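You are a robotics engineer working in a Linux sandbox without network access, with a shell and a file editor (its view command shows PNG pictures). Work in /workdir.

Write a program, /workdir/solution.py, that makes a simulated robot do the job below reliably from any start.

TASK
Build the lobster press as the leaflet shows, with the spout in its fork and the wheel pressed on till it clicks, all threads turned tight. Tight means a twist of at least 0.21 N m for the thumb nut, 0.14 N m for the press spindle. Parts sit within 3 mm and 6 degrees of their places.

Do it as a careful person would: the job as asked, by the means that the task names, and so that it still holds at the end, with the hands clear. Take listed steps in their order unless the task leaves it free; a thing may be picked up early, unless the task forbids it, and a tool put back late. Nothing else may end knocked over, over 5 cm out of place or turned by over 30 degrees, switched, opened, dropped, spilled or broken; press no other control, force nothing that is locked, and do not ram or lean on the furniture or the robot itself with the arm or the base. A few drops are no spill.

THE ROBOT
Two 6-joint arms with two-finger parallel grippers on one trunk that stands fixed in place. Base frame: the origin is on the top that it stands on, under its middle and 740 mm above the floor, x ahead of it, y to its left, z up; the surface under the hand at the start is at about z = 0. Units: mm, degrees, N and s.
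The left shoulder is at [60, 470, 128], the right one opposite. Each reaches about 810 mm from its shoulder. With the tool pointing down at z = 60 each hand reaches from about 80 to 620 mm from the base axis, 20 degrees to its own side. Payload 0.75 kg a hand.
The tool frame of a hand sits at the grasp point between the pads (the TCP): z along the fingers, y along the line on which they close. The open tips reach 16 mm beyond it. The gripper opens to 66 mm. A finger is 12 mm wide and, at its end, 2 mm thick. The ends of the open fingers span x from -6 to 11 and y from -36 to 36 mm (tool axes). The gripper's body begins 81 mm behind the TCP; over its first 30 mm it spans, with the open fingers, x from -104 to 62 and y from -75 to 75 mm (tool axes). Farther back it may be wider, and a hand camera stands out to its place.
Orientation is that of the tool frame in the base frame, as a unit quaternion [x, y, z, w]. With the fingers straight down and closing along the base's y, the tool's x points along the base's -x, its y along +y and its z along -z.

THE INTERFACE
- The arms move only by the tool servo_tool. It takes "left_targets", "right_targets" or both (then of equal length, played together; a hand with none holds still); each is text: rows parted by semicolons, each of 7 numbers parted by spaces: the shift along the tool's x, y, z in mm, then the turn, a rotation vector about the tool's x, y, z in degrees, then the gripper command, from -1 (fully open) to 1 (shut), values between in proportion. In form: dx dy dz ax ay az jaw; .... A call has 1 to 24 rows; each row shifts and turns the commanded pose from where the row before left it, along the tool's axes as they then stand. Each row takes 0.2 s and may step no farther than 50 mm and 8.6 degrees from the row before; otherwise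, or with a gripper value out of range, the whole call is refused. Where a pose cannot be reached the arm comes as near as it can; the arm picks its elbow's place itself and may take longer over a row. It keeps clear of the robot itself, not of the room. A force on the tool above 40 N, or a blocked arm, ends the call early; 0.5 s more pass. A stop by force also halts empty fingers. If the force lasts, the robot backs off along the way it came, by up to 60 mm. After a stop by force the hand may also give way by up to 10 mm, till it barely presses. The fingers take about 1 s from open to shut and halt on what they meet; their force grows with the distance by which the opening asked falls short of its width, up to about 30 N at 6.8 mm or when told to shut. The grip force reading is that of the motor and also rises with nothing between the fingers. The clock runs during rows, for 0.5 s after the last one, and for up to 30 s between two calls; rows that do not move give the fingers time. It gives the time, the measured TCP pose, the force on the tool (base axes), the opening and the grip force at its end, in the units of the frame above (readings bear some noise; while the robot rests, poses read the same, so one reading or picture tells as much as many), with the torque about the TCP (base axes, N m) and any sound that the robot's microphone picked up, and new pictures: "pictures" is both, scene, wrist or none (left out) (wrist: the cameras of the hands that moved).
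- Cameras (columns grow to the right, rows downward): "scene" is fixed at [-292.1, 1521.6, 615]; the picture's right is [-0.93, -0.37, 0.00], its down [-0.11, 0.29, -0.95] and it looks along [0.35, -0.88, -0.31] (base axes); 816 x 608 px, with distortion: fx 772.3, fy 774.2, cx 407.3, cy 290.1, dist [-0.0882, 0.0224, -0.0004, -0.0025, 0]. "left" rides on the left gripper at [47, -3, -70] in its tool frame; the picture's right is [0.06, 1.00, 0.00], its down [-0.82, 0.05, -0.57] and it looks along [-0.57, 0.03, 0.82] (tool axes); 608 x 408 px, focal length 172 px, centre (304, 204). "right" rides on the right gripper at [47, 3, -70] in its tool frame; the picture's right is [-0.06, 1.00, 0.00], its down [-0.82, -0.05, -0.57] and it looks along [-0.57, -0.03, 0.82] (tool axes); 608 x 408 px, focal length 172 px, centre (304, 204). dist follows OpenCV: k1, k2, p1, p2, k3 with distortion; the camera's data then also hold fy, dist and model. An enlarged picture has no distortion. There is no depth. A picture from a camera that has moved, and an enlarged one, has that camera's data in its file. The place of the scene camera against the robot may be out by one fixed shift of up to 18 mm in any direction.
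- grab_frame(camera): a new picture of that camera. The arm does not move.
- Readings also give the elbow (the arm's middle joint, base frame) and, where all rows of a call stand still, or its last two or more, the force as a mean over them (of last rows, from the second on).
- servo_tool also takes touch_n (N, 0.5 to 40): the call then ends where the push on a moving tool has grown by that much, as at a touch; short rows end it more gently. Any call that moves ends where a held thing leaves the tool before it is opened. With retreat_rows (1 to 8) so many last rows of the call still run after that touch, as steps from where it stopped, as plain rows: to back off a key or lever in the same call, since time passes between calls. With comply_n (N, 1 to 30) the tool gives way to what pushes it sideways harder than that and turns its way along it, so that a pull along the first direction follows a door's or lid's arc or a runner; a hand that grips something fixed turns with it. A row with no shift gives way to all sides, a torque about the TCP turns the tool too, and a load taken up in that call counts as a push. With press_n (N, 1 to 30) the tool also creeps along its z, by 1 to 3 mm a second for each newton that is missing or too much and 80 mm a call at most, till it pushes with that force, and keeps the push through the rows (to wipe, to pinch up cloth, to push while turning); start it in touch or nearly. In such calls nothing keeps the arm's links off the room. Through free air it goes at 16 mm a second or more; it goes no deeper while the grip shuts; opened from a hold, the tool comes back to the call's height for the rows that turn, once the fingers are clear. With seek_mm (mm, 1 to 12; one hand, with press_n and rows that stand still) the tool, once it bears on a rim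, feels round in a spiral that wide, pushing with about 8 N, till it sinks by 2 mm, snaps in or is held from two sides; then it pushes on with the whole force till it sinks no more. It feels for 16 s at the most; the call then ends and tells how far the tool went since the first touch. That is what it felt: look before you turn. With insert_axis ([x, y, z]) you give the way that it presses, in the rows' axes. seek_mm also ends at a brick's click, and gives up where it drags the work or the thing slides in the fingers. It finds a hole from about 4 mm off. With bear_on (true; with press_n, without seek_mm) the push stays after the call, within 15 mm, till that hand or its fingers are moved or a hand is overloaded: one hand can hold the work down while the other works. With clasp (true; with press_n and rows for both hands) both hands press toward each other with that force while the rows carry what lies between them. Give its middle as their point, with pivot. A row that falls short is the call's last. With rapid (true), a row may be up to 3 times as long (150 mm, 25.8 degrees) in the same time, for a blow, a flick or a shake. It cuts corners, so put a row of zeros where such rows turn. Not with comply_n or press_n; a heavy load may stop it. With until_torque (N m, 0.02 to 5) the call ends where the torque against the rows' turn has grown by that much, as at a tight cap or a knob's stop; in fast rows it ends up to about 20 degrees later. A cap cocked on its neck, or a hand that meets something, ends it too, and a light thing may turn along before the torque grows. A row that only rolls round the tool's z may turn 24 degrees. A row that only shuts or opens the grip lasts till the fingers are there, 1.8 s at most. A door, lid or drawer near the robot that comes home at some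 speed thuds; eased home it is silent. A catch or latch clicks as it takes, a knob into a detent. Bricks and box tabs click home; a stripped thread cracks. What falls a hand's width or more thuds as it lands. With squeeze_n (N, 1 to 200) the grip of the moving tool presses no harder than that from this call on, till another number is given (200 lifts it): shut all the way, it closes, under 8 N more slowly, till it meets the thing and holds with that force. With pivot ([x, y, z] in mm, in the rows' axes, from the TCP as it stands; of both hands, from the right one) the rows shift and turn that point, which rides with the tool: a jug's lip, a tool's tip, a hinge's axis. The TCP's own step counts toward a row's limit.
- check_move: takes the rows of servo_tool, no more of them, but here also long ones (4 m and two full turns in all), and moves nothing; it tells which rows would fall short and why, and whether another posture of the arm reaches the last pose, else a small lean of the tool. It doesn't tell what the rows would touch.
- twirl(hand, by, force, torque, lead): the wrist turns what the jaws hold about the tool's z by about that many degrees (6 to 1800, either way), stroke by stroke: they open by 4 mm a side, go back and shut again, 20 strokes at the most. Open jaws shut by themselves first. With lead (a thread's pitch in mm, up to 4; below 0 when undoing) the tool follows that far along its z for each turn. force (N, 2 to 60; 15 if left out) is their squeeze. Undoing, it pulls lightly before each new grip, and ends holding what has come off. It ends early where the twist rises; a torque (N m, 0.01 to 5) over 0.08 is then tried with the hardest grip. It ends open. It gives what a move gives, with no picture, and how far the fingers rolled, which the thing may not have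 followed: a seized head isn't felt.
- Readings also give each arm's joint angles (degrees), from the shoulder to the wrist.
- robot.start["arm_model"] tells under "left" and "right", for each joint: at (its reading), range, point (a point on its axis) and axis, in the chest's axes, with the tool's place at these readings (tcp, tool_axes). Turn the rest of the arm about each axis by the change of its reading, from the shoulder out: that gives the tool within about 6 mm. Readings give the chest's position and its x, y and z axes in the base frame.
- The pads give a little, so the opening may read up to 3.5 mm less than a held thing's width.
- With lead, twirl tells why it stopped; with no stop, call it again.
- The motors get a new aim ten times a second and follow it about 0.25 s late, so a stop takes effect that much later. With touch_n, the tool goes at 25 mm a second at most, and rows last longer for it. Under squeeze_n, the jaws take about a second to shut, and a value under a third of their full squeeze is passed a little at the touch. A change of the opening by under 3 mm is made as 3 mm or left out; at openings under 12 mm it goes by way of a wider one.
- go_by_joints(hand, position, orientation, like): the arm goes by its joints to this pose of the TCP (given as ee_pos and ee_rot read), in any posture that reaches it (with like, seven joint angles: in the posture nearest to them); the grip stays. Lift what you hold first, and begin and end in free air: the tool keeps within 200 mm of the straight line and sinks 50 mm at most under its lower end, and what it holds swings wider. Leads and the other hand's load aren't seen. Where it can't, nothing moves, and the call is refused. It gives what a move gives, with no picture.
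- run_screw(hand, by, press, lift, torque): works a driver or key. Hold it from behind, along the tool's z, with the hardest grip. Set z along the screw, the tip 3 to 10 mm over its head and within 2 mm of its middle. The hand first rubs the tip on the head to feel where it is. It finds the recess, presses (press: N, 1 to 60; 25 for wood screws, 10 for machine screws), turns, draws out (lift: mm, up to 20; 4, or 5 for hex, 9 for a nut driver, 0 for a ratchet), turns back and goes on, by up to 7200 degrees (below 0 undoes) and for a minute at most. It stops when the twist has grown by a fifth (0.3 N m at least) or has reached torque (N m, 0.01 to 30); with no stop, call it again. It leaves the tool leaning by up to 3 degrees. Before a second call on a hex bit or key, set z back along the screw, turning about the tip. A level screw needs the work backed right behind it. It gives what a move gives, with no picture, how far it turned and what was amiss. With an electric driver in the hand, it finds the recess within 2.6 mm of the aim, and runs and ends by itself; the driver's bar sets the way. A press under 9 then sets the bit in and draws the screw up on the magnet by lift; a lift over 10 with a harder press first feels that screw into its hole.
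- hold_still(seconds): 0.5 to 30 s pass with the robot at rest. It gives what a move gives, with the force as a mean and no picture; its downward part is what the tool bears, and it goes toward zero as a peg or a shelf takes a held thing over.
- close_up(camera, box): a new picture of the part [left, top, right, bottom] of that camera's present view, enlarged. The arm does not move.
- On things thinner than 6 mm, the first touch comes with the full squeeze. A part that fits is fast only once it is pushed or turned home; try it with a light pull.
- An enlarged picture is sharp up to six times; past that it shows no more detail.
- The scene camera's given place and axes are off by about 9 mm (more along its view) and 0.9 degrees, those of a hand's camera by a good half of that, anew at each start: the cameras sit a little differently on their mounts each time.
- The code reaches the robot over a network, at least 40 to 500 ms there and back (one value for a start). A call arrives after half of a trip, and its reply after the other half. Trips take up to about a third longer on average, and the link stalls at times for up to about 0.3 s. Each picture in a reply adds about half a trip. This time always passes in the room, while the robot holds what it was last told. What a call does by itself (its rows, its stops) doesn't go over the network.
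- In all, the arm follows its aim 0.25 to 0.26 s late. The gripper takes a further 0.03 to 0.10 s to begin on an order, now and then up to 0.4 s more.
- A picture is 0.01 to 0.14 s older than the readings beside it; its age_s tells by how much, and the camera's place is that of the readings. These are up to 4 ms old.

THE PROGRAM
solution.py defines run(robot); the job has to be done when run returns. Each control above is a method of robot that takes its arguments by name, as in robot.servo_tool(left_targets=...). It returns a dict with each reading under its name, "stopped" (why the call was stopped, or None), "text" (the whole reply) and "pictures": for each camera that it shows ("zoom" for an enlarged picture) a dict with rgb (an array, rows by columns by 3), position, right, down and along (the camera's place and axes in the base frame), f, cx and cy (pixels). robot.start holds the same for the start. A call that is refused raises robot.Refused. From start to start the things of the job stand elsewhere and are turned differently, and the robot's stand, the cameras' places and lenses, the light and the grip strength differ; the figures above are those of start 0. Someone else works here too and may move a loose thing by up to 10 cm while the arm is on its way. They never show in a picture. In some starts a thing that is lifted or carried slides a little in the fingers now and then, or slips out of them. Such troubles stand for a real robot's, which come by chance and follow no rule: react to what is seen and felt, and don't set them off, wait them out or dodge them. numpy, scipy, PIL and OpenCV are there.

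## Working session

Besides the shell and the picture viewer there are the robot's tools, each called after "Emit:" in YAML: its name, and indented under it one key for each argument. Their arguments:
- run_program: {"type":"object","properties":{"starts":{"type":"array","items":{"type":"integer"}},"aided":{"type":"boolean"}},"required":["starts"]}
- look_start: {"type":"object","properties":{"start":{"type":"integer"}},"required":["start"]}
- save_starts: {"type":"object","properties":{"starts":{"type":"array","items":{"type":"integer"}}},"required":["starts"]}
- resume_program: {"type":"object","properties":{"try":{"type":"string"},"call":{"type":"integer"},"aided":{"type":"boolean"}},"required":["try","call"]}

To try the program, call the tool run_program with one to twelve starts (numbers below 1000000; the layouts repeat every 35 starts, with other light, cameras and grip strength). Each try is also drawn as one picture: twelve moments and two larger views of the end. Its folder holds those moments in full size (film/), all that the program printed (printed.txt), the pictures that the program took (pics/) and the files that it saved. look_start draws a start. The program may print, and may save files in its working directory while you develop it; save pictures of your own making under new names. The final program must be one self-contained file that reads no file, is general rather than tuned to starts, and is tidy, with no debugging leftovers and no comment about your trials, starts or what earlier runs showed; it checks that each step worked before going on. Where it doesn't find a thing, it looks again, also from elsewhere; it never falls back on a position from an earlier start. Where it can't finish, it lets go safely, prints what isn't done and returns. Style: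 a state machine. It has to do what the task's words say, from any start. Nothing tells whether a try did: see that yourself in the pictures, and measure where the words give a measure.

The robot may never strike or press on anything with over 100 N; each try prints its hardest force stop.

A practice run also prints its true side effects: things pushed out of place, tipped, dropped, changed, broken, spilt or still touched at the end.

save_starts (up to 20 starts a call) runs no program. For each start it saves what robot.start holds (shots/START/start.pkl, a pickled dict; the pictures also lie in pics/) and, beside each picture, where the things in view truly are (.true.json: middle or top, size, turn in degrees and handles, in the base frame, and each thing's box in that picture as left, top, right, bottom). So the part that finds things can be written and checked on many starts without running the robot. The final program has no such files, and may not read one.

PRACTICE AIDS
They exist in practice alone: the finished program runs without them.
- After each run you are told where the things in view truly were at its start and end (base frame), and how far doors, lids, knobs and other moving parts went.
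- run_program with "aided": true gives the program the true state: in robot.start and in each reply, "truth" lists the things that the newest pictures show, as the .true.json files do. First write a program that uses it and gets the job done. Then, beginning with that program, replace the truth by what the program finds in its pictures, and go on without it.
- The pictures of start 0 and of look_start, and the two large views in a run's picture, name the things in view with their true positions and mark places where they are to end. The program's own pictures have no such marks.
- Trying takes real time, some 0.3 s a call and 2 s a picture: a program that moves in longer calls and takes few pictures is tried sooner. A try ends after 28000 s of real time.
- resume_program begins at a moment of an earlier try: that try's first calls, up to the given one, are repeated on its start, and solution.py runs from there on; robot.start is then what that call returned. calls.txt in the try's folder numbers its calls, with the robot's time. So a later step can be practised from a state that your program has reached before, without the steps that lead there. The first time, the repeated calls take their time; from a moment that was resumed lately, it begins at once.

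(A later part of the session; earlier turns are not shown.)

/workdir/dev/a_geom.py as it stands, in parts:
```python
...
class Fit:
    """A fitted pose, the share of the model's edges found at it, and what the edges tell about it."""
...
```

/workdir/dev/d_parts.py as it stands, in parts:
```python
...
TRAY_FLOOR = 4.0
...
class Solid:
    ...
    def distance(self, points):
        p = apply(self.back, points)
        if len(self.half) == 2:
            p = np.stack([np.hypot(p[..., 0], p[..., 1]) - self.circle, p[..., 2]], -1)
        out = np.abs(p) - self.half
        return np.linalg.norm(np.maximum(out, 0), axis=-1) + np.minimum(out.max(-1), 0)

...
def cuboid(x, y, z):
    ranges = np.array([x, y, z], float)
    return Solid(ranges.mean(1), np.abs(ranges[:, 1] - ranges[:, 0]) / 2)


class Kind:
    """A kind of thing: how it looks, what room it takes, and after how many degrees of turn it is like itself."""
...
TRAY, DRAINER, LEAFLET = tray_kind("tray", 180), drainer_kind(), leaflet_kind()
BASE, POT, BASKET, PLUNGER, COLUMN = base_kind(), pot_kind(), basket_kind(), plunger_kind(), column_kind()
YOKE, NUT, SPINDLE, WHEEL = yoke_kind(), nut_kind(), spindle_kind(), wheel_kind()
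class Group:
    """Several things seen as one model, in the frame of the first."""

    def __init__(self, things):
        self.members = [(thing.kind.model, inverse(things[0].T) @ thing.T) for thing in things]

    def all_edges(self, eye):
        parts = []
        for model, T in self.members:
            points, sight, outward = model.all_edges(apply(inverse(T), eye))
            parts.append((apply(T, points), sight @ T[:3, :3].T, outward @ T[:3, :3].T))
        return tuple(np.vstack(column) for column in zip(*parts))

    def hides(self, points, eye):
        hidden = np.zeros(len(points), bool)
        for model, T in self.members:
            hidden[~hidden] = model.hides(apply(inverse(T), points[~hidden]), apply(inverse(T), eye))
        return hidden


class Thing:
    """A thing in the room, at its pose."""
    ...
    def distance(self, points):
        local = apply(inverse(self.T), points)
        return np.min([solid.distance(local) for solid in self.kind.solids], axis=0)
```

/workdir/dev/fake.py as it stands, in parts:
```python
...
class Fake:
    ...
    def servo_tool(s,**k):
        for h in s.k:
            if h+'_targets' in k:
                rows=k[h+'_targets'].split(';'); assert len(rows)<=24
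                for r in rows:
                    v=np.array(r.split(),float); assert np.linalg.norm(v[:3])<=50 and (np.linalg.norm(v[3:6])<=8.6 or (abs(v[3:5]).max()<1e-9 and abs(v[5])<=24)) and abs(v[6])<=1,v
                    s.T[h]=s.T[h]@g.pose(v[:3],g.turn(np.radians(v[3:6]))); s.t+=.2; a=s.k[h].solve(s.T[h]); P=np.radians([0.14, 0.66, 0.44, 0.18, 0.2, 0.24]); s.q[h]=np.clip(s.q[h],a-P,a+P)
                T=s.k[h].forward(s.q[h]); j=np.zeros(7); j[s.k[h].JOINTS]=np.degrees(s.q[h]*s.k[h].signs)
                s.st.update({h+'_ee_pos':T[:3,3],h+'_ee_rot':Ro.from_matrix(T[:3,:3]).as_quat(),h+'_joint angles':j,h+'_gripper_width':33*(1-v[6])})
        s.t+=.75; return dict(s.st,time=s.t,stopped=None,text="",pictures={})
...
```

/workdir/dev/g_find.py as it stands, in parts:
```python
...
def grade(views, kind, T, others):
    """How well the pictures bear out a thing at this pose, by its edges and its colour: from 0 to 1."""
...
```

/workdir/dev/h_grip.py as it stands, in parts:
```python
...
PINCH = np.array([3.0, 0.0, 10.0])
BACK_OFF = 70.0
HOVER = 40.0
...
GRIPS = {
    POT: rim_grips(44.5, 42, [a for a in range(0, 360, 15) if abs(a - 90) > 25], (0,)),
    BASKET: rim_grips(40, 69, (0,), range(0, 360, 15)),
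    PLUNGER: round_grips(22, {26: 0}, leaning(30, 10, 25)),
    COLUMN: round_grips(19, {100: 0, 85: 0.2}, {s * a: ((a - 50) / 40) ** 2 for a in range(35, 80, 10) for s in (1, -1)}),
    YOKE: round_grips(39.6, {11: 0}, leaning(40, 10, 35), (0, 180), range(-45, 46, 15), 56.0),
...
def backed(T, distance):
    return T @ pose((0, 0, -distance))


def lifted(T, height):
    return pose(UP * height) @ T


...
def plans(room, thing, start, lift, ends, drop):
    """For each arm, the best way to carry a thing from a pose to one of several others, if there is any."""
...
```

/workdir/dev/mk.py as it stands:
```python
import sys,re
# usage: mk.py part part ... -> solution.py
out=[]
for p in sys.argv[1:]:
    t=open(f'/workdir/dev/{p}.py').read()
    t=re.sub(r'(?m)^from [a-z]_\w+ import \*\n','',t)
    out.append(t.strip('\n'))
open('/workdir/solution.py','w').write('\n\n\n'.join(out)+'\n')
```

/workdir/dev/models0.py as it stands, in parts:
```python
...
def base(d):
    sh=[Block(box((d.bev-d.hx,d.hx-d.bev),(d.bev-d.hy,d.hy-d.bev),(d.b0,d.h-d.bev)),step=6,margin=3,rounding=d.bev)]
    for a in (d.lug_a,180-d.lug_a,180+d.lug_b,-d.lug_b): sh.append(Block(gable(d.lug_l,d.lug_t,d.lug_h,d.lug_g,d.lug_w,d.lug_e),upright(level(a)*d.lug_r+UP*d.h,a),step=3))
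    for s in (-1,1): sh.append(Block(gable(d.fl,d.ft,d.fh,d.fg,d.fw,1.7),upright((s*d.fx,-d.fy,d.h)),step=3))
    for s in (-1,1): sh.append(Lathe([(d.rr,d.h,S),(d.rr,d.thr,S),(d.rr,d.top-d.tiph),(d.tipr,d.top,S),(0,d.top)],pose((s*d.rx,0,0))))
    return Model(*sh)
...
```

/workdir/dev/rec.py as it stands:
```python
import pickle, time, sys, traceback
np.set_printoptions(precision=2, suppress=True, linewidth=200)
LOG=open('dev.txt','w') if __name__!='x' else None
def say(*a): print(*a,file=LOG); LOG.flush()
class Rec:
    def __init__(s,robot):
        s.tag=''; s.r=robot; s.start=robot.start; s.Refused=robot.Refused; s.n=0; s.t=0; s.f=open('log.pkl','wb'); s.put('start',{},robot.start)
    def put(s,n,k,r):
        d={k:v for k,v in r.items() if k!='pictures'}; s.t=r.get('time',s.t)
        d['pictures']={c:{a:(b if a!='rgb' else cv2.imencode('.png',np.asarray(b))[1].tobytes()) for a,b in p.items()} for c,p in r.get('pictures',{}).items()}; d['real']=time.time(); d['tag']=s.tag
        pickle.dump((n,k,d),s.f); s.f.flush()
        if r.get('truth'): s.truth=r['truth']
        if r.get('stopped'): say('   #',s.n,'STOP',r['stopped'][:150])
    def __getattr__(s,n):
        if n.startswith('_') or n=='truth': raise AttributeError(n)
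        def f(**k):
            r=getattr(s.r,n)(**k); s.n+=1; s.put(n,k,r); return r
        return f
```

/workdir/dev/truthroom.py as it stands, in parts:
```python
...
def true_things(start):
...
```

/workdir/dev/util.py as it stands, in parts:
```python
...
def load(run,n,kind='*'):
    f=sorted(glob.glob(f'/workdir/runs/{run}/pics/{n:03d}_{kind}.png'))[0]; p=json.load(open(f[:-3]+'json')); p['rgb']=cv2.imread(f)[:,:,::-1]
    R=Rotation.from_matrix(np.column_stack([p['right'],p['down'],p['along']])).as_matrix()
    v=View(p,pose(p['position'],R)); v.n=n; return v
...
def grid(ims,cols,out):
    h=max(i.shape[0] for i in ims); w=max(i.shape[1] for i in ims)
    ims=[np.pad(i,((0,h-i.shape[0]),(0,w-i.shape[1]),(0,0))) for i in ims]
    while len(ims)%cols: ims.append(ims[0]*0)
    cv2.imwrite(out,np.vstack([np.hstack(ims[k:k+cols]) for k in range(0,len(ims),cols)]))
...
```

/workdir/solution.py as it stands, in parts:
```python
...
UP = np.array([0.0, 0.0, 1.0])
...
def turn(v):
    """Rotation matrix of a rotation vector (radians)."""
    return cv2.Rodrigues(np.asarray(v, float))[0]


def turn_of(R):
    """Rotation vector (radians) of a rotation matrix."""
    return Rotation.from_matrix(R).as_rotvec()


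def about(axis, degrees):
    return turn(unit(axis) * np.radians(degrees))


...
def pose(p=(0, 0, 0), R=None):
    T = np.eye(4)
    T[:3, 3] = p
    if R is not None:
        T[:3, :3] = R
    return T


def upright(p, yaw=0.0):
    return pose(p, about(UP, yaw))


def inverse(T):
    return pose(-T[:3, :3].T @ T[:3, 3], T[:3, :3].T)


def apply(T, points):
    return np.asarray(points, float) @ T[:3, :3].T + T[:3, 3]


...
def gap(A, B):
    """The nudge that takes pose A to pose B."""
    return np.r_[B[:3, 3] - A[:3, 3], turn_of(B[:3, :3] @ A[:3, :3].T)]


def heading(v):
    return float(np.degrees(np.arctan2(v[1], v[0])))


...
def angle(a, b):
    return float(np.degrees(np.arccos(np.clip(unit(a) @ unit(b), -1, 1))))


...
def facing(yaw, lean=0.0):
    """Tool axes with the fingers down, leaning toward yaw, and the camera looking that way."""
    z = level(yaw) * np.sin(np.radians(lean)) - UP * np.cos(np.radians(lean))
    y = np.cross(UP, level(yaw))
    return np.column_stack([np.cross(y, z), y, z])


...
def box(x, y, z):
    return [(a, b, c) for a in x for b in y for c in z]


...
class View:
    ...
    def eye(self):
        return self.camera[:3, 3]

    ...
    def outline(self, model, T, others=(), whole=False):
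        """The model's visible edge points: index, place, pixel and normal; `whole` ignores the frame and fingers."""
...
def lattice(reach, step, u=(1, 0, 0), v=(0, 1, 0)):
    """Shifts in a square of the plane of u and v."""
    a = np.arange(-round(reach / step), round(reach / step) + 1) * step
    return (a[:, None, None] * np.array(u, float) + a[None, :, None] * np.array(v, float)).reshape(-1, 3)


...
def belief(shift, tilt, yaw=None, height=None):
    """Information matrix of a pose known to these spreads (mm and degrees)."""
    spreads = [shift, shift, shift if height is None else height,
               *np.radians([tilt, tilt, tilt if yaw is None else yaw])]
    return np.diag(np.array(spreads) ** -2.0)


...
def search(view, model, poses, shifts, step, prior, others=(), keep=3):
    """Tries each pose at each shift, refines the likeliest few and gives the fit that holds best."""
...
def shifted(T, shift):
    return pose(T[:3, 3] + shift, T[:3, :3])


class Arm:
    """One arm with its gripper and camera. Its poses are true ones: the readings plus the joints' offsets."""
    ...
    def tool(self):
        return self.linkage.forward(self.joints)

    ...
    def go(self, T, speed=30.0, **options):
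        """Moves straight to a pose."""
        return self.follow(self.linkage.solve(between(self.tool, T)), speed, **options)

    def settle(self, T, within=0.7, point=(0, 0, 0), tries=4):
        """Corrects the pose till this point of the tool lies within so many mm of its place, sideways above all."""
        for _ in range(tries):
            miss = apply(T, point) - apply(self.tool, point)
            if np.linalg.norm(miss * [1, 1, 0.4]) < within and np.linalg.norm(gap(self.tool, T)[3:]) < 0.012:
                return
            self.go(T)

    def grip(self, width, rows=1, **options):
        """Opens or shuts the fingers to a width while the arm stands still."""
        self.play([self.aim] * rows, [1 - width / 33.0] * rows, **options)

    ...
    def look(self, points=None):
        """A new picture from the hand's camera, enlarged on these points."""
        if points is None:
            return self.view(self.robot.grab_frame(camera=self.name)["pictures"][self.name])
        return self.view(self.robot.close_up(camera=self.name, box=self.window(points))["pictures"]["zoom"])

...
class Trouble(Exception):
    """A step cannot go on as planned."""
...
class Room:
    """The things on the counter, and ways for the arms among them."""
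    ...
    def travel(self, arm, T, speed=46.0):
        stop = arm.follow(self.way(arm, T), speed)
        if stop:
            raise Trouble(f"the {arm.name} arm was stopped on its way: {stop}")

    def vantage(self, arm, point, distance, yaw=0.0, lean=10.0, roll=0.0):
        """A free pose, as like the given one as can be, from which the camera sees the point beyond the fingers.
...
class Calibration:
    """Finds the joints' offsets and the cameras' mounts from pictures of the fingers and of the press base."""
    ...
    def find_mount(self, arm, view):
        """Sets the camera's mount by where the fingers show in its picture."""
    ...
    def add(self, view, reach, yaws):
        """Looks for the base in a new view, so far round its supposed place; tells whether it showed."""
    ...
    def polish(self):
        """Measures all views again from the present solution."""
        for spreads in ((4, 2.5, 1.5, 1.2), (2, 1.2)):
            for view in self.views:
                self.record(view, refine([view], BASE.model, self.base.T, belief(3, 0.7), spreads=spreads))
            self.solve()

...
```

```bash
cd /workdir/dev; cat > i_work.py <<'E'
from h_grip import *


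# ------------------------------------------------------------------ taking and setting down

class Hold:
    """A thing in the fingers, with its pose in the tool's frame."""

    def __init__(self, thing, T):
        self.thing, self.T = thing, T


def pivoted(T, point, R):
    return pose(point - R @ point, R) @ T


class Bench:
    """The two arms and all that is known of the counter."""

    def __init__(self, robot):
        self.arms = [Arm(robot, name) for name in ("left", "right")]
        self.room = Room(self.arms)
        self.base = Thing(BASE, upright((300, 70, 0)))
        self.built = [self.base]

    def screens(self, *skip):
        """The posed models that may stand between a camera and what it looks at."""
        return [(t.kind.model, t.T) for t in self.room.things if t not in skip and t.kind not in (TRAY, DRAINER)]

    def floor(self, point):
        """The height of what bears a thing at this point."""
        on_tray = any(t.kind in (TRAY, DRAINER) and t.distance(point * [1, 1, 0]) < 0.5 for t in self.room.things)
        return TRAY_FLOOR * on_tray

    def use(self, arm):
        """Parks the other arm at its own side."""
        for other in self.arms:
            rest = pose(other.linkage.shoulder * [1, 0.95, 0] + [290, 0, 280], facing(0))
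            if other is not arm and np.linalg.norm(gap(other.tool, rest)[:3]) > 30:
                self.room.travel(other, rest)

    def recheck(self, arm, thing):
        """Looks closely at a thing where it is thought to lie; tells whether it is there."""
        view, kind = arm.look(thing.middle + 1.25 * (thing.skin - thing.middle)), thing.kind
        start, prior = thing.T, belief(8, 4, 6, 3)
        if kind in (POT, BASKET, PLUNGER, COLUMN, NUT) and angle(start[:3, 2], UP) < 6:
            start = upright((*start[:2, 3], self.floor(start[:3, 3])), heading(start[:3, 0]))
            prior = belief(8, 0.3, 6, 0.6)
        yaws = (-6, 0, 6) if kind.period or angle(start[:3, 2], UP) > 45 else (0,)
        poses = [pivoted(start, thing.middle, about(UP, yaw)) for yaw in yaws]
        fit = search(view, kind.model, poses, lattice(12, 1.5), 1.5, prior, self.screens(thing))
        if grade([view], kind, fit.T, self.screens(thing)) < 0.25:
            return False
        thing.T = fit.T
        return True

    def take(self, thing, plan, lift):
        """Grips a thing as planned and lifts it."""
        arm, grips = plan.arm, GRIPS[thing.kind]
        self.use(arm)
        self.room.travel(arm, backed(thing.T @ plan.grip, BACK_OFF))
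        for _ in range(3):
            if not self.recheck(arm, thing):
                raise Trouble(f"the {thing.kind.name} is not where it was")
            goal = thing.T @ plan.grip
            if np.linalg.norm(gap(arm.tool, backed(goal, BACK_OFF))[:3]) < 8:
                break
            arm.go(backed(goal, BACK_OFF))
        arm.grip(grips.opening)
        arm.go(backed(goal, 28))
        arm.settle(backed(goal, 28), 1.5)
        arm.go(goal, touch_n=14)
        arm.settle(goal, 0.9, PINCH, 3)
        hold = Hold(thing, inverse(arm.tool) @ thing.T)
        arm.grip(0)
        if not grips.width - 6 < arm.width < grips.width + 3:
            raise Trouble(f"the fingers missed the {thing.kind.name}")
        arm.load = hold
        arm.go(lifted(arm.tool, lift), 15)
        self.inspect(arm)

    def inspect(self, arm):
        """Finds how the held thing sits in the fingers."""
        hold = arm.load
        model, T = hold.thing.kind.model, arm.tool @ hold.T
        view = arm.look(apply(T, hold.thing.kind.skin))
        poses = [view.tool @ pivoted(hold.T, PINCH, turn(np.radians([a, b, 0])))
                 for a in (-6, -3, 0, 3, 6) for b in (-8, -4, 0, 4, 8)]
        shifts = lattice(4, 1, view.tool[:3, 0], view.tool[:3, 2])
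        fit = search(view, model, poses, shifts, 1.5, belief(3, 4))
        if fit.share < 0.35:
            raise Trouble(f"the {hold.thing.kind.name} does not show in the fingers")
        hold.T, hold.thing.T = inverse(view.tool) @ fit.T, fit.T

    def sight(self, arm, points):
        """Looks at these points of the press; gives the shift from where the press is known to where it shows."""
        view = arm.look(points)
        held = [(arm.load.thing.kind.model, view.tool @ arm.load.T)] if arm.load else []
        centre = pose(points.mean(0))
        group = Group(self.built, centre)
        fit = search(view, group, [centre], lattice(6, 1.5), 1.5, belief(3, 0.3, 0.5, 1.0), held)
        if fit.share < 0.35:
            raise Trouble("the press does not show where it stood")
        return fit.T @ inverse(centre)

    def lower(self, arm, goal, touch=9.0):
        """Goes down to a little below a pose; gives how far above that pose the hand has ended."""
        for _ in range(4):
            before = arm.tool[2, 3]
            stop = arm.go(lifted(goal, -2.5), 12, free=False, touch_n=touch)
            left = arm.tool[2, 3] - goal[2, 3]
            if not stop or left < 1.5 or before - arm.tool[2, 3] < 1.5:
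                break
        return left

    def insert(self, arm, end, drop):
        """Carries the held thing over its place and lowers it there, `drop` mm from where it begins to enter."""
        hold = arm.load
        self.room.travel(arm, lifted(end @ inverse(hold.T), drop + HOVER), 36)
        self.inspect(arm)
        mouth = apply(lifted(end, drop), hold.thing.kind.corners * [1, 1, 0] + np.array(box(*[(-22, 22)] * 3)))
        goal = self.sight(arm, mouth) @ end @ inverse(hold.T)
        arm.go(lifted(goal, drop + 6))
        arm.settle(lifted(goal, drop + 6), 0.6, hold.T[:3, 3], 6)
        return self.lower(arm, goal)

    def release(self, arm):
        """Opens the fingers and draws them back."""
        thing = arm.load.thing
        thing.T, arm.load = arm.tool @ arm.load.T, None
        arm.grip(GRIPS[thing.kind].opening)
        arm.go(backed(arm.tool, BACK_OFF), 20)
        arm.grip(66)
E
python3 - <<'E'
t=open('d_parts.py').read()
t=t.replace('''    """Several things seen as one model, in the frame of the first."""

    def __init__(self, things):
        self.members = [(thing.kind.model, inverse(things[0].T) @ thing.T) for thing in things]''','''    """Several things seen as one model in a given frame."""

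    def __init__(self, things, frame):
        self.members = [(thing.kind.model, inverse(frame) @ thing.T) for thing in things]''')
open('d_parts.py','w').write(t)
E
cat >> rec.py <<'E'
import os, glob
START=int(os.getcwd().split('start')[-1]) if 'start' in os.getcwd() else int(sys.argv[1]) if len(sys.argv)>1 and sys.argv[1].isdigit() else 0
def _ids():
    return {id(v):k for k,v in globals().items() if isinstance(v,(Kind,Grips))}
def checkpoint(robot,obj,name):
    ids=_ids()
    class P(pickle.Pickler):
        def persistent_id(s,o):
            if o is robot: return 'robot'
            if isinstance(o,type) and o.__name__ in CLASSES: return 'class:'+o.__name__
            return ids.get(id(o))
        def reducer_override(s,o):
            if type(o).__name__ in CLASSES and not isinstance(o,type) and id(o) not in ids:
                d={k:v for k,v in o.__dict__.items() if k not in ('reply','maps')}
                return (object.__new__,(type(o),),d)
            return NotImplemented
    with open(f'state_{robot.t:.2f}.pkl','wb') as f: P(f).dump(obj)
    say(f'== CHECKPOINT {name} call {robot.n} t {robot.t:.1f}')
def restore(robot):
    g=G
    class U(pickle.Unpickler):
        def persistent_load(s,p): return robot if p=='robot' else g[p.split(':')[-1]]
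    files=glob.glob(f'/workdir/runs/*_start{START}/state_*.pkl'); t=robot.start['time']
    if t<1: return None
    best=min(files,key=lambda f:(round(abs(float(f.split('_')[-1][:-4])-t),1),-os.path.getmtime(f))); say('restore',best,t)
    return U(open(best,'rb')).load()
G=globals()
CLASSES={k for k,v in list(G.items()) if isinstance(v,type) and v.__module__==Arm.__module__}
def sixs(d): return '['+' '.join(f'{v:.1f}' for v in np.r_[d[:3],np.degrees(d[3:])])+']'
def trace(cls,name,after=None):
    f=getattr(cls,name)
    def g(*a,**k):
        try: r=f(*a,**k)
        except Trouble as e: say('  !',name,e); raise
        if after: after(r,*a,**k)
        return r
    setattr(cls,name,g)
def wrapfn(name,after):
    f=G[name]
    def g(*a,**k):
        r=f(*a,**k); after(r,*a,**k); return r
    G[name]=g
LAST={}
def overlay(view,model,T,others,name):
    im=view.rgb[:,:,::-1].copy(); _,_,px,nr=view.outline(model,T,others)
    for p in px: cv2.circle(im,(int(p[0]*16),int(p[1]*16)),14,(0,255,0),-1,cv2.LINE_AA,4)
    cv2.putText(im,name,(3,16),0,0.55,(0,255,255),2); os.makedirs('fit',exist_ok=True); cv2.imwrite(f'fit/{name.split()[0]}.jpg',im)
E
cat > hooks.py <<'E'
def hook(robot):
    def srch(fit,view,model,poses,shifts,step,prior,others=(),keep=3):
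        LAST['fit']=fit; name=sys._getframe(2).f_code.co_name
        if name!='add':
            overlay(view,model,fit.T,others,f'{robot.n:03d} {name} {fit.share:.2f}/{fit.count}')
            with open('fits.pkl','ab') as f: pickle.dump(dict(n=robot.n,name=name,T=fit.T,camera=view.camera,tool=view.tool,width=view.arm.width,kind=next((k.name for k in GRIPS if k.model is model),'group')),f)
    wrapfn('search',srch)
    wrapfn('grade',lambda g,*a:LAST.update(grade=g))
    def tr(th):
        c=[t for t in getattr(robot,'truth',[]) if isinstance(t,dict) and NAME.get(t['name']) is th.kind]
        if not c: return ''
        t=min(c,key=lambda t:np.linalg.norm(th.middle-t['centre'])); return f"true-est {np.array(t['centre'])-th.middle} tilt {t['tilt']} (est {angle(th.T[:3,2],UP):.1f})"
    fs=lambda:f"share {LAST['fit'].share:.2f}/{LAST['fit'].count}"
    trace(Bench,'recheck',lambda r,b,a,th:say(f'  #{robot.n} recheck',th.kind.name,r,fs(),f"grade {LAST['grade']:.2f}",tr(th)))
    def insp(r,b,a):
        h=a.load; old=LAST.get('hold'); LAST['hold']=h.T
        say(f'  #{robot.n} inspect w {a.width:.1f} F {a.force}',fs(),'moved',sixs(gap(old,h.T)),'pinch',apply(h.T,apply(inverse(old),PINCH))-PINCH,tr(h.thing))
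    f=Bench.inspect
    def g(b,a): LAST['hold']=a.load.T; return f(b,a)
    Bench.inspect=g; trace(Bench,'inspect',insp)
    trace(Bench,'sight',lambda r,b,a,p:say(f'  #{robot.n} sight',fs(),sixs(np.r_[apply(r,p.mean(0))-p.mean(0),turn_of(r[:3,:3])])))
    trace(Bench,'lower',lambda r,b,a,goal,**k:say(f'  #{robot.n} lower left {r:.1f}',sixs(gap(goal,a.tool)),'F',a.force,'w',a.width))
    trace(Arm,'settle',lambda r,a,T,*x,**k:say(f'  #{robot.n} settle',sixs(gap(T,a.tool)),'F',a.force))
    LAST['tr']=tr
def calibrate(robot,b):
    L,R=b.arms; room=b.room; cal=Calibration(b.arms,b.base)
    guard=Thing(Kind('g',[],[cuboid((130,600),(-400,450),(0,184)),cuboid((590,700),(-400,450),(0,270))]),np.eye(4)); room.things.append(guard)
    for a in b.arms:
        cal.find_mount(a,a.view(robot.start['pictures'][a.name])); a.go(shifted(a.tool,UP*max(0,270-a.tool[2,3])))
    for a in b.arms:
        b.use(a)
        for i,(d,yaw,lean,roll) in enumerate([(400,0,20,0),(330,55,32,-45),(330,-55,32,45),(350,0,50,0),(310,0,12,150),(310,0,20,-100)]):
            p=b.base.T[:3,3]+UP*40; T=room.vantage(a,p,d,yaw,lean,roll)
            if T is None: say('no vantage',a.name,i); continue
            room.travel(a,T); robot.tag='cal'; first=not cal.views
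            v=a.look(p+np.array(box((-190,190),(-190,190),(0,))) if first else b.base.skin)
            if not cal.add(v,150 if first else 44,range(0,180,6) if first else range(-8,9,4)): say('cal view failed',a.name,i)
    cal.polish(); room.things.remove(guard); room.things.append(b.base); robot.tag=''
    for a in b.arms: say(a.name,np.degrees(a.offsets),gap(a.told_mount,a.mount)*[1,1,1,57,57,57])
E
cat > e7.py <<'E'
STEPS=[(POT,(0,0,20),12,25),(BASKET,(0,0,23),59,25),(PLUNGER,(0,0,86),21,25),(COLUMN,(85,0,20),164,70),(COLUMN,(-85,0,20),164,70),(YOKE,(0,0,155),29,25)]
def run(robot):
    robot=Rec(robot); hook(robot); st=restore(robot)
    if st: b,first=st
    else:
        b=Bench(robot); calibrate(robot,b); first=0
        th=true_things(START); tb=[t for t in th if t.kind is BASE][0]; say('base',sixs(gap(tb.T,b.base.T)))
        b.room.things+=[t for t in th if t is not tb]
    for i,(k,p,drop,lift) in list(enumerate(STEPS))[first:]:
        checkpoint(robot,(b,i),k.name); robot.tag=k.name
        seat=b.base.T@pose(p); opts=[(pl.cost,pl,t) for t in b.room.things if t.kind is k and t not in b.built for pl in plans(b.room,t,t.T,lift,[seat],drop)]
        c,pl,t=min(opts,key=lambda o:o[0]); z=(pl.end@pl.grip)[:3,:3]; say(f"{k.name} {pl.arm.name} {c:.1f} lean {angle(z[:,2],-UP)*-np.sign(z[2,0]-1e-6):.0f}")
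        a=pl.arm
        b.take(t,pl,lift); left=b.insert(a,pl.end,drop); a.look(t.skin+(pl.end-t.T)[:3,3]); b.release(a)
        v=a.look(t.skin); fit=search(v,k.model,[t.T],lattice(6,1.5),1.5,belief(4,2,4,3),b.screens(t)); t.T=fit.T
        say(f'  #{robot.n} placed {fit.share:.2f}',sixs(gap(pl.end,t.T)),LAST['tr'](t)); b.built.append(t)
    checkpoint(robot,(b,len(STEPS)),'end')
E
cat > b.sh <<'E'
#!/bin/bash
cd /workdir; python3 dev/mk.py $(ls dev/[a-z]_*.py | grep -v '/t_' | sed 's/dev\///; s/\.py//') rec truthroom hooks $@ && python3 -m pyflakes solution.py 2>/dev/null | grep -v "imported but unused\|redefinition"; python3 -c "import ast;ast.parse(open('/workdir/solution.py').read())"
E
chmod +x b.sh; ./b.sh e7; cd ..; python3 dev/fake.py 0 2>&1 | tail -12; cat /tmp/fake/dev.txt | tail
```

```text
Traceback (most recent call last):
  File "/workdir/dev/fake.py", line 27, in <module>
    os.makedirs('/tmp/fake',exist_ok=True); os.chdir('/tmp/fake'); sys.path.insert(0,'/workdir'); import solution; solution.run(Fake(int(sys.argv[1]))); print(open('dev.txt').read())
                                                                                                                   ~~~~~~~~~~~~^^^^^^^^^^^^^^^^^^^^^^^^
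  File "/workdir/solution.py", line 1562, in run
    b.take(t,pl,lift); left=b.insert(a,pl.end,drop); a.look(t.skin+(pl.end-t.T)[:3,3]); b.release(a)
    ~~~~~~^^^^^^^^^^^
  File "/workdir/solution.py", line 1352, in take
    raise Trouble(f"the {thing.kind.name} is not where it was")
solution.Trouble: the pot is not where it was
cal view failed right 2
cal view failed right 3
cal view failed right 4
cal view failed right 5
left [0. 0. 0. 0. 0. 0.] [-1.8   2.35 -0.3   0.02  0.12 -0.57]
right [0. 0. 0. 0. 0. 0.] [ 0.43 -4.17 -0.51  0.75  0.07 -0.06]
base [28.0 15.0 0.0 -0.0 -0.0 -161.0]
== CHECKPOINT pot call 30 t 61.7
pot left 0.1 lean 0
  #34 recheck pot False share 0.39/204 grade 0.02 
```

```bash
cd /workdir; python3 - <<'E'
t=open('dev/fake.py').read()
t=t.replace("import solution; solution.run(Fake(int(sys.argv[1]))); print(open('dev.txt').read())","""import solution as S
    S.search=lambda view,model,poses,*a,**k: S.Fit(poses[len(poses)//2],.9,200,np.zeros((6,6)),np.zeros(6)); S.grade=lambda *a:.6; S.Calibration.add=lambda *a:True
    fk=Fake(int(sys.argv[1])); tt=S.Bench.take
    def take(b,thing,*a): fk.w=S.GRIPS[thing.kind].width; return tt(b,thing,*a)
    S.Bench.take=take; pol=S.Calibration.polish
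    def polish(c): c.base.T=[t for t in S.true_things(S.START) if t.kind is S.BASE][0].T
    S.Calibration.polish=polish
    S.run(fk); print(open('dev.txt').read())""")
t=t.replace("33*(1-v[6])","max(33*(1-v[6]),getattr(s,'w',0))")
open('dev/fake.py','w').write(t)
E
python3 dev/fake.py 0 2>&1 | tail -32
```

```text
  #92 settle [0.0 -0.0 0.0 0.0 0.0 -0.0] F [-0.4 -0.2 -0.3]
  #93 settle [0.0 -0.0 0.0 0.0 0.0 -0.0] F [-0.4 -0.2 -0.3]
  #96 inspect w 19.0 F [-0.4 -0.2 -0.3] share 0.90/200 moved [-0.0 0.0 -0.0 -0.0 0.0 0.0] pinch [-0.  0. -0.] 
  #98 inspect w 19.0 F [-0.4 -0.2 -0.3] share 0.90/200 moved [0.0 0.0 -0.0 0.0 -0.0 -0.0] pinch [ 0.  0. -0.] 
  #99 sight share 0.90/200 [0.0 0.0 0.0 0.0 0.0 0.0]
  #100 settle [-0.0 -0.0 -0.0 -0.0 0.0 -0.0] F [-0.4 -0.2 -0.3]
  #101 lower left -2.5 [-0.0 -0.0 -2.5 -0.0 0.0 -0.0] F [-0.4 -0.2 -0.3] w 19
  #106 placed 0.90 [-0.0 -0.0 -2.5 -0.0 0.0 -0.0] 
== CHECKPOINT column call 106 t 154.9
column right 0.0 lean -45
  #109 recheck column True share 0.90/200 grade 0.60 
  #111 settle [-0.0 0.0 0.0 0.0 -0.0 -0.0] F [-0.1  0.2 -0.2]
  #112 settle [-0.0 -0.0 0.0 0.0 -0.0 -0.0] F [-0.1  0.2 -0.2]
  #115 inspect w 19.0 F [-0.1  0.2 -0.2] share 0.90/200 moved [-0.0 0.0 0.0 -0.0 -0.0 -0.0] pinch [-0.  0. -0.] 
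  #117 inspect w 19.0 F [-0.1  0.2 -0.2] share 0.90/200 moved [-0.0 0.0 -0.0 0.0 0.0 -0.0] pinch [-0.  0. -0.] 
  #118 sight share 0.90/200 [0.0 0.0 0.0 0.0 0.0 0.0]
  #119 settle [0.0 -0.0 0.0 0.0 0.0 -0.0] F [-0.1  0.2 -0.2]
  #120 lower left -2.5 [0.0 -0.0 -2.5 0.0 -0.0 -0.0] F [-0.1  0.2 -0.2] w 19
  #125 placed 0.90 [0.0 -0.0 -2.5 0.0 -0.0 -0.0] 
== CHECKPOINT yoke call 125 t 179.0
yoke right 1.5 lean -20
  #127 recheck yoke True share 0.90/200 grade 0.60 
  #129 settle [-0.1 0.1 0.0 0.0 0.0 0.0] F [-0.1  0.2 -0.2]
  #130 settle [-0.3 0.4 0.0 0.0 0.0 0.0] F [-0.1  0.2 -0.2]
  #133 inspect w 39.6 F [-0.1  0.2 -0.2] share 0.90/200 moved [0.0 0.0 -0.0 -0.0 -0.0 0.0] pinch [ 0. -0. -0.] 
  #135 inspect w 39.6 F [-0.1  0.2 -0.2] share 0.90/200 moved [-0.0 -0.0 -0.0 0.0 -0.0 0.0] pinch [-0. -0. -0.] 
  #136 sight share 0.90/200 [0.0 0.0 0.0 0.0 0.0 0.0]
  #137 settle [0.0 -0.0 0.0 0.0 0.0 -0.0] F [-0.1  0.2 -0.2]
  #138 lower left -2.5 [0.0 -0.0 -2.5 -0.0 -0.0 -0.0] F [-0.1  0.2 -0.2] w 39.6
  #143 placed 0.90 [0.0 -0.0 -2.5 -0.0 -0.0 -0.0] 
== CHECKPOINT end call 143 t 200.0
```

Emit:
run_program:
  starts: [0,5,19]
  aided: true

```text
start 0: the program crashed; ended at 97 s after 42 calls; force stops 0; side effects: none; picture: runs/013_start0/film.png
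truly, at the start (base frame, mm): press base middle [272.0, 55.0, 92.0], turned 161.0 degrees; juice pot middle [267.0, 390.0, 36.0], turned -80.0 degrees; shell basket middle [279.0, 267.0, 46.0], turned -91.0 degrees; plunger middle [440.0, 385.0, 25.0], turned -91.0 degrees; column middle [453.0, -125.0, 72.0], turned -90.0 degrees; column middle [453.0, -200.0, 72.0], turned -90.0 degrees; yoke middle [368.0, -200.0, 25.0], turned -90.0 degrees; thumb nut middle [293.0, -305.0, 18.0], turned -49.0 degrees; thumb nut middle [277.0, -197.0, 18.0], turned 88.0 degrees; press spindle middle [418.0, -318.0, 19.0], turned -100.0 degrees; hand wheel middle [402.0, 261.0, 19.0], turned -174.0 degrees; peg drainer middle [363.0, -200.0, 17.0], turned -90.0 degrees; pot tray middle [351.0, 327.0, 8.0], turned -91.0 degrees; lobster press leaflet middle [615.0, -12.0, 133.0], turned -89.0 degrees
truly, at the end (base frame, mm): press base middle [272.0, 55.0, 92.0], turned 161.0 degrees; juice pot middle [244.0, 378.0, 41.0], turned -74.0 degrees; shell basket middle [279.0, 267.0, 46.0], turned -91.0 degrees; plunger middle [440.0, 385.0, 25.0], turned -91.0 degrees; column middle [453.0, -125.0, 72.0], turned -90.0 degrees; column middle [453.0, -200.0, 72.0], turned -90.0 degrees; yoke middle [368.0, -200.0, 25.0], turned -90.0 degrees; thumb nut middle [293.0, -305.0, 18.0], turned -49.0 degrees; thumb nut middle [277.0, -197.0, 18.0], turned 88.0 degrees; press spindle middle [418.0, -318.0, 19.0], turned -100.0 degrees; hand wheel middle [402.0, 261.0, 19.0], turned -174.0 degrees; pot tray middle [351.0, 327.0, 8.0], turned -91.0 degrees; napkin middle [310.0, 641.0, 16.0], its own corners [[349.0, 653.0, 1.0], [399.0, 598.0, 15.0], [298.0, 469.0, 1.0], [214.0, 746.0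, 1.0]], 37% lying open; peg drainer middle [363.0, -200.0, 17.0], turned -90.0 degrees
Traceback (most recent call last):
  File "solution.py", line 1562, in run
    b.take(t,pl,lift); left=b.insert(a,pl.end,drop); a.look(t.skin+(pl.end-t.T)[:3,3]); b.release(a)
                            ~~~~~~~~^^^^^^^^^^^^^^^
  File "solution.py", line 1407, in insert
    self.room.travel(arm, lifted(end @ inverse(hold.T), drop + HOVER), 36)
    ~~~~~~~~~~~~~~~~^^^^^^^^^^^^^^^^^^^^^^^^^^^^^^^^^^^^^^^^^^^^^^^^^^^^^^
  File "solution.py", line 996, in travel
    raise Trouble(f"the {arm.name} arm was stopped on its way: {stop}")
<run_path>.Trouble: the left arm was stopped on its way: stopped in row 5 (left hand): the held thing left the tool; the commanded pose is now the measured one

start 5: the program crashed; ended at 147 s after 91 calls; force stops 0; side effects: none; picture: runs/013_start5/film.png
truly, at the start (base frame, mm): press base middle [308.0, 120.0, 92.0], turned -1.0 degrees; juice pot middle [325.0, 395.0, 35.0], turned -90.0 degrees; shell basket middle [293.0, 278.0, 46.0], turned -90.0 degrees; plunger middle [451.0, 400.0, 25.0], turned -90.0 degrees; column middle [456.0, -117.0, 72.0], turned -89.0 degrees; column middle [457.0, -192.0, 72.0], turned -89.0 degrees; yoke middle [354.0, -78.0, 24.0], turned 68.0 degrees; thumb nut middle [214.0, -188.0, 14.0], turned 51.0 degrees; thumb nut middle [293.0, -277.0, 18.0], turned 171.0 degrees; press spindle middle [491.0, -242.0, 19.0], turned -63.0 degrees; hand wheel middle [431.0, 282.0, 19.0], turned -90.0 degrees; peg drainer middle [368.0, -194.0, 17.0], turned -89.0 degrees; pot tray middle [363.0, 340.0, 8.0], turned -90.0 degrees; lobster press leaflet middle [623.0, 130.0, 133.0], turned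 -91.0 degrees
truly, at the end (base frame, mm): press base middle [308.0, 120.0, 92.0], turned -1.0 degrees; juice pot middle [307.0, 117.0, 53.0], turned -2.0 degrees; shell basket middle [308.0, 120.0, 68.0], turned 40.0 degrees; plunger middle [451.0, 399.0, 25.0], turned -91.0 degrees; column middle [456.0, -117.0, 72.0], turned -89.0 degrees; column middle [457.0, -192.0, 72.0], turned -89.0 degrees; yoke middle [354.0, -78.0, 24.0], turned 68.0 degrees; thumb nut middle [214.0, -188.0, 14.0], turned 51.0 degrees; thumb nut middle [293.0, -277.0, 18.0], turned 171.0 degrees; press spindle middle [491.0, -242.0, 19.0], turned -63.0 degrees; hand wheel middle [431.0, 282.0, 19.0], turned -90.0 degrees; pot tray middle [363.0, 340.0, 8.0], turned -90.0 degrees; lobster press leaflet middle [623.0, 130.0, 133.0], turned -91.0 degrees; napkin middle [310.0, 641.0, 16.0], its own corners [[349.0, 653.0, 1.0], [399.0, 598.0, 15.0], [298.0, 469.0, 1.0], [213.0, 746.0, 1.0]], 37% lying open; peg drainer middle [368.0, -194.0, 17.0], turned -89.0 degrees
Traceback (most recent call last):
  File "solution.py", line 1562, in run
    b.take(t,pl,lift); left=b.insert(a,pl.end,drop); a.look(t.skin+(pl.end-t.T)[:3,3]); b.release(a)
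                            ~~~~~~~~^^^^^^^^^^^^^^^
  File "solution.py", line 1407, in insert
    self.room.travel(arm, lifted(end @ inverse(hold.T), drop + HOVER), 36)
    ~~~~~~~~~~~~~~~~^^^^^^^^^^^^^^^^^^^^^^^^^^^^^^^^^^^^^^^^^^^^^^^^^^^^^^
  File "solution.py", line 996, in travel
    raise Trouble(f"the {arm.name} arm was stopped on its way: {stop}")
<run_path>.Trouble: the left arm was stopped on its way: stopped in row 4 (left hand): the held thing left the tool; the commanded pose is now the measured one

start 19: the program crashed; ended at 182 s after 121 calls; force stops 0; side effects: lp column0 is still touched; picture: runs/013_start19/film.png
truly, at the start (base frame, mm): press base middle [370.0, 83.0, 92.0], turned 169.0 degrees; juice pot middle [295.0, 391.0, 35.0], turned -90.0 degrees; shell basket middle [263.0, 274.0, 46.0], turned -90.0 degrees; plunger middle [421.0, 396.0, 25.0], turned -90.0 degrees; column middle [453.0, -125.0, 72.0], turned -90.0 degrees; column middle [453.0, -200.0, 72.0], turned -90.0 degrees; yoke middle [368.0, -200.0, 25.0], turned -90.0 degrees; thumb nut middle [282.0, -190.0, 18.0], turned 0.0 degrees; thumb nut middle [299.0, -339.0, 14.0], turned 74.0 degrees; press spindle middle [396.0, -65.0, 17.0], turned 74.0 degrees; hand wheel middle [401.0, 278.0, 19.0], turned -90.0 degrees; peg drainer middle [363.0, -200.0, 17.0], turned -90.0 degrees; pot tray middle [333.0, 336.0, 8.0], turned -90.0 degrees; lobster press leaflet middle [621.0, 85.0, 133.0], turned -91.0 degrees
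truly, at the end (base frame, mm): press base middle [370.0, 83.0, 92.0], turned 169.0 degrees; juice pot middle [371.0, 85.0, 53.0], turned 169.0 degrees; shell basket middle [371.0, 81.0, 68.0], turned -157.0 degrees; plunger middle [370.0, 81.0, 111.0], turned 169.0 degrees; column middle [444.0, -96.0, 79.0], turned -79.0 degrees; column middle [453.0, -200.0, 72.0], turned -90.0 degrees; yoke middle [368.0, -200.0, 25.0], turned -90.0 degrees; thumb nut middle [282.0, -190.0, 18.0], turned 0.0 degrees; thumb nut middle [299.0, -339.0, 14.0], turned 74.0 degrees; press spindle middle [396.0, -65.0, 17.0], turned 73.0 degrees; hand wheel middle [401.0, 278.0, 19.0], turned -90.0 degrees; peg drainer middle [363.0, -200.0, 17.0], turned -90.0 degrees; lobster press leaflet middle [621.0, 85.0, 133.0], turned -91.0 degrees
Traceback (most recent call last):
  File "solution.py", line 1562, in run
    b.take(t,pl,lift); left=b.insert(a,pl.end,drop); a.look(t.skin+(pl.end-t.T)[:3,3]); b.release(a)
                            ~~~~~~~~^^^^^^^^^^^^^^^
  File "solution.py", line 1407, in insert
    self.room.travel(arm, lifted(end @ inverse(hold.T), drop + HOVER), 36)
    ~~~~~~~~~~~~~~~~^^^^^^^^^^^^^^^^^^^^^^^^^^^^^^^^^^^^^^^^^^^^^^^^^^^^^^
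  File "solution.py", line 996, in travel
    raise Trouble(f"the {arm.name} arm was stopped on its way: {stop}")
<run_path>.Trouble: the left arm was stopped on its way: stopped in row 6 (left hand): the arm was blocked; the commanded pose is now the measured one
```

```bash
cd /workdir; cat > dev/fits.py <<'E'
import sys,glob; sys.path.insert(0,'/workdir/dev')
from util import *
run,cols,sc=sys.argv[1],int(sys.argv[2]),float(sys.argv[3]); sel=sys.argv[4:]
F=sorted(glob.glob(f'/workdir/runs/{run}/fit/*.jpg')); n=lambda f:int(os.path.basename(f)[:3])
F=[f for f in F if not sel or str(n(f)) in sel or any('-' in s and int(s.split('-')[0])<=n(f)<=int(s.split('-')[1]) for s in sel)]
grid([cv2.resize(cv2.imread(f),None,fx=sc,fy=sc,interpolation=cv2.INTER_AREA if sc<1 else cv2.INTER_CUBIC) for f in F],cols,'/workdir/v/a.png')
E
for s in 0 5 19; do echo "--- $s"; cat runs/013_start$s/dev.txt; done; python3 dev/fits.py 013_start19 4 0.75
```

```text
--- 0
left [-1.7   0.58 -0.82  2.48 -0.98  1.22] [-1.94  2.34  0.03 -0.19  0.15 -0.48]
right [-0.22  0.13 -0.02 -0.65  1.06 -2.08] [ 0.14 -3.8  -0.4   1.02  0.17  0.01]
base [1.2 -1.9 0.0 0.0 0.0 -0.7]
== CHECKPOINT pot call 30 t 73.2
pot left 0.1 lean 0
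  #34 recheck pot True share 0.73/209 grade 0.62 true-est [-3.47  1.84  2.46] tilt 1 (est 0.3)
  #37 settle [0.0 0.6 1.7 0.0 -0.3 0.2] F [-0.8  0.9 -2.4]
  #38 settle [0.1 -0.7 -0.2 -0.1 0.2 -0.1] F [0.7 0.3 1.3]
  #41 inspect w 2.8 F [ 0.5 -1.1 -3.6] share 0.52/126 moved [-5.6 -4.6 1.7 6.6 -7.9 0.1] pinch [-0.39 -0.12  7.67] true-est [ -5.52  -0.99 -20.17] tilt 1 (est 10.4)
   # 42 STOP stopped in row 5 (left hand): the held thing left the tool; the commanded pose is now the measured one
--- 5
left [-0.69  0.16  0.13  1.84  1.   -2.53] [ 3.83  2.27 -2.84 -0.52 -0.32 -0.57]
right [ 1.53  0.2  -0.13 -3.33  0.19  2.96] [ 6.72 -0.35 -3.92  0.43 -0.05  0.38]
base [-4.7 0.5 0.0 0.0 0.0 -0.5]
== CHECKPOINT pot call 31 t 68.8
pot left 0.1 lean 0
  #35 recheck pot True share 0.56/206 grade 0.43 true-est [ 7.47 -0.89  0.13] tilt 0 (est 0.2)
  #37 settle [1.1 -0.7 0.8 -0.2 0.1 -0.4] F [0.3 0.  1. ]
  #39 settle [-0.3 -0.0 -0.9 0.0 0.2 0.2] F [-1.5 -0.1 -1.4]
  #42 inspect w 2.2 F [ 0.4 -1.  -5.7] share 0.77/141 moved [-0.3 0.0 4.3 -0.3 -0.3 1.0] pinch [-0.88 -0.18  4.1 ] true-est [ 7.42 -1.39  4.15] tilt 1 (est 0.5)
  #44 inspect w 2.2 F [ 0.1  0.3 -2.1] share 0.76/142 moved [0.5 -0.3 0.4 0.2 0.5 -0.1] pinch [ 0.22 -0.12  0.59] true-est [5.45 3.52 3.4 ] tilt 1 (est 0.4)
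  #45 sight share 0.90/215 [-1.0 -0.6 0.3 0.0 0.1 -0.1]
  #51 settle [0.3 0.2 0.1 -0.0 -0.1 -0.0] F [-0.4  2.5 -4.5]
  #52 lower left -2.1 [0.2 -0.2 -2.1 -0.1 -0.1 0.1] F [ 0.5  0.2 -0.2] w 2.2
  #57 placed 0.78 [-1.0 -1.0 -1.1 -0.1 0.1 -1.4] true-est [4.99 3.   3.11] tilt 0 (est 0.1)
== CHECKPOINT basket call 57 t 101.0
basket left 0.0 lean 0
  #60 recheck basket True share 0.59/186 grade 0.67 true-est [ 3.35 -0.03  1.63] tilt 0 (est 0.1)
  #62 settle [0.4 -0.3 0.0 0.1 0.0 0.3] F [-0.4 -0.9  1.1]
  #66 settle [0.9 -1.0 2.1 -0.4 -0.5 0.1] F [-1.4 -1.1 12.5]
  #69 inspect w 2.8 F [ 0.2  0.  -5.5] share 0.65/142 moved [1.5 1.3 1.7 -0.1 0.1 -0.0] pinch [1.42 1.13 1.6 ] true-est [ 3.83 -1.19  2.92] tilt 1 (est 1.1)
  #71 inspect w 2.8 F [-2.9  3.  -5.5] share 0.69/141 moved [0.3 1.1 0.4 -0.7 0.1 -0.0] pinch [ 0.18  0.19 -0.09] true-est [ 5.23 -1.47  2.5 ] tilt 1 (est 1.3)
  #72 sight share 0.80/319 [-0.4 1.3 -0.1 -0.3 0.3 -0.1]
  #75 settle [-0.1 -0.3 1.1 -0.0 -0.0 0.0] F [-0.5  0.4 -3.1]
   # 76 STOP stopped in row 7 (left hand): the force on the tool changed by as much as was asked; the commanded pose now lies on the row's line, as far along as th
  #76 lower left 0.6 [0.2 -0.5 0.6 -0.4 -0.1 -0.4] F [ 0.1  0.6 -0.6] w 2.8
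  #81 placed 0.89 [-0.7 1.3 0.2 0.2 0.2 -0.4] true-est [ 5.32 -1.58  2.75] tilt 0 (est 0.3)
== CHECKPOINT plunger call 81 t 134.7
plunger left 0.0 lean 0
  #83 recheck plunger True share 0.84/130 grade 0.59 true-est [ 3.99 -1.04  0.19] tilt 0 (est 0.0)
  #86 settle [0.0 -0.4 -1.4 -0.1 -0.1 -0.4] F [ 3.2 -0.4  0. ]
  #87 settle [-0.7 0.4 0.1 0.0 -0.0 -0.1] F [0.5 0.5 1.6]
  #90 inspect w 21.0 F [ 1.1  0.2 -5.1] share 0.72/90 moved [-0.3 -1.0 -0.7 0.3 0.0 -0.0] pinch [-0.33 -0.79 -0.71] true-est [ 4.   -1.09  0.34] tilt 0 (est 0.6)
   # 91 STOP stopped in row 4 (left hand): the held thing left the tool; the commanded pose is now the measured one
--- 19
left [-0.62 -0.12  0.03  0.51 -2.14  2.96] [-4.55  1.99  5.41 -0.39 -0.02 -0.18]
right [-0.86 -0.3   0.18  1.02  0.04 -1.8 ] [-2.19 -1.47 -7.43 -0.23  0.01  0.16]
base [4.8 -3.4 0.0 0.0 0.0 0.2]
== CHECKPOINT pot call 31 t 72.2
pot left 0.1 lean 0
  #34 recheck pot True share 0.79/203 grade 0.65 true-est [-3.6   2.22  1.16] tilt 0 (est 0.1)
  #38 settle [0.7 -0.4 -1.7 0.1 0.4 0.4] F [ 0.2 -0.5  1. ]
  #39 settle [0.0 -0.2 1.1 0.1 0.0 -0.5] F [-0.5  0.5  1.2]
  #42 inspect w 3.1 F [ 0.   0.  -6.3] share 0.78/134 moved [0.3 0.4 0.9 -0.7 -0.3 1.2] pinch [-0.42 -0.11  0.36] true-est [-2.84  2.66  1.85] tilt 1 (est 0.9)
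  #44 inspect w 3.1 F [ 0.2 -0.1 -1.6] share 0.76/134 moved [0.5 0.2 0.3 -0.1 0.5 -0.3] pinch [0.35 0.07 0.14] true-est [-5.75 -0.51  2.14] tilt 1 (est 1.5)
  #45 sight share 0.82/110 [0.3 0.4 0.1 0.0 -0.0 -0.0]
  #51 settle [0.3 0.2 -0.3 0.1 -0.0 -0.0] F [-1.9  2.8 -4.4]
   # 52 STOP stopped in row 3 (left hand): the force on the tool changed by as much as was asked; the commanded pose now lies on the row's line, as far along as th
  #52 lower left -0.9 [0.3 0.4 -0.9 0.2 0.1 -0.1] F [-0.7  0.  -1.5] w 3.1
  #57 placed 0.74 [0.4 0.8 -0.9 0.1 -0.2 0.0] true-est [-5.15  0.28  2.9 ] tilt 0 (est 0.3)
== CHECKPOINT basket call 57 t 107.9
basket left 0.0 lean 0
  #59 recheck basket True share 0.86/183 grade 0.74 true-est [-5.24  1.41  1.57] tilt 0 (est 0.1)
  #62 settle [0.3 -0.1 -0.3 -0.0 0.1 0.4] F [-1.9  1.9 -0.1]
  #66 settle [0.2 -1.4 2.5 -0.3 -0.2 0.2] F [-4.2  1.9 20. ]
  #69 inspect w 3.1 F [-0.3 -0.5 -5.8] share 0.65/142 moved [1.5 1.2 2.9 -1.5 0.3 0.0] pinch [ 1.12 -0.66  4.07] true-est [-5.17 -0.56  3.58] tilt 1 (est 1.7)
  #71 inspect w 3.1 F [-3.3  4.4 -4.6] share 0.72/138 moved [-0.2 -4.7 -1.2 2.7 -0.1 0.0] pinch [-0.05 -1.11 -3.23] true-est [-4.34  2.73  3.11] tilt 3 (est 2.9)
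  #72 sight share 0.88/309 [-0.0 0.2 -0.0 0.2 0.0 -0.0]
  #75 settle [-0.3 -0.4 -0.2 0.1 0.1 0.3] F [ 0.3 -0.8 -5.1]
  #76 lower left 2.8 [0.0 0.4 2.8 -0.5 -0.3 -0.2] F [ 1.2 -0.2 -1.6] w 3.1
  #81 placed 0.80 [0.1 -0.6 0.2 0.3 0.2 -0.3] true-est [-4.    2.28  2.79] tilt 0 (est 0.4)
== CHECKPOINT plunger call 81 t 135.6
plunger left 0.0 lean 0
  #83 recheck plunger True share 0.89/128 grade 0.66 true-est [-7.09  2.39 -1.46] tilt 0 (est 0.1)
  #85 recheck plunger True share 0.63/126 grade 0.59 true-est [-6.93  2.38 -0.53] tilt 0 (est 0.0)
  #87 settle [0.2 -0.4 0.9 0.1 -0.0 -0.1] F [0.6 1.  1.3]
  #90 settle [0.1 -0.3 0.6 0.1 -0.1 -0.2] F [-1.3 -0.5 -1.2]
  #93 inspect w 21.1 F [ 0.1 -0.1 -3.9] share 0.81/88 moved [-0.2 -0.0 -1.5 -0.3 -0.9 -0.0] pinch [ 0.19 -0.15 -1.51] true-est [-6.94  2.32 -1.42] tilt 0 (est 0.7)
  #95 inspect w 21.1 F [-3.1  4.9 -4.5] share 0.80/89 moved [-0.0 0.0 -0.1 0.2 0.7 0.0] pinch [-0.32  0.09 -0.13] true-est [-4.97  3.93 -0.86] tilt 1 (est 1.6)
  #96 sight share 0.81/167 [0.3 -0.6 0.1 0.4 -0.1 0.2]
  #100 settle [0.2 0.2 -0.1 0.0 0.0 0.3] F [ 0.7 -0.8 -1.3]
   # 101 STOP stopped in row 4 (left hand): the force on the tool changed by as much as was asked; the commanded pose now lies on the row's line, as far along as th
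   # 102 STOP stopped in row 1 (left hand): the force on the tool changed by as much as was asked; the commanded pose now lies on the row's line, as far along as th
  #102 lower left 5.3 [1.0 -0.8 5.3 -0.1 -0.4 0.2] F [0.  0.4 0.9] w 21.1
  #107 placed 0.90 [-0.0 -2.0 4.9 0.5 0.1 0.5] true-est [-4.84  3.64 -0.93] tilt 0 (est 0.5)
== CHECKPOINT column call 107 t 164.1
column left 0.1 lean -55
  #109 recheck column True share 0.86/168 grade 0.75 true-est [-3.34  2.88  1.13] tilt 0 (est 0.4)
  #113 settle [-0.5 -0.4 -0.1 -0.1 -0.2 0.0] F [ 2.8 -5.5 -0.4]
  #117 settle [-0.1 0.6 -2.3 0.3 0.1 -0.0] F [-0.8 -0.1 -1.9]
  #120 inspect w 18.5 F [-2.6  6.9 -3.8] share 0.72/152 moved [0.2 -0.8 3.1 -0.0 0.9 -0.0] pinch [-0.71 -0.78  1.86] true-est [-3.76  4.24  1.1 ] tilt 0 (est 0.5)
   # 121 STOP stopped in row 6 (left hand): the arm was blocked; the commanded pose is now the measured one
```

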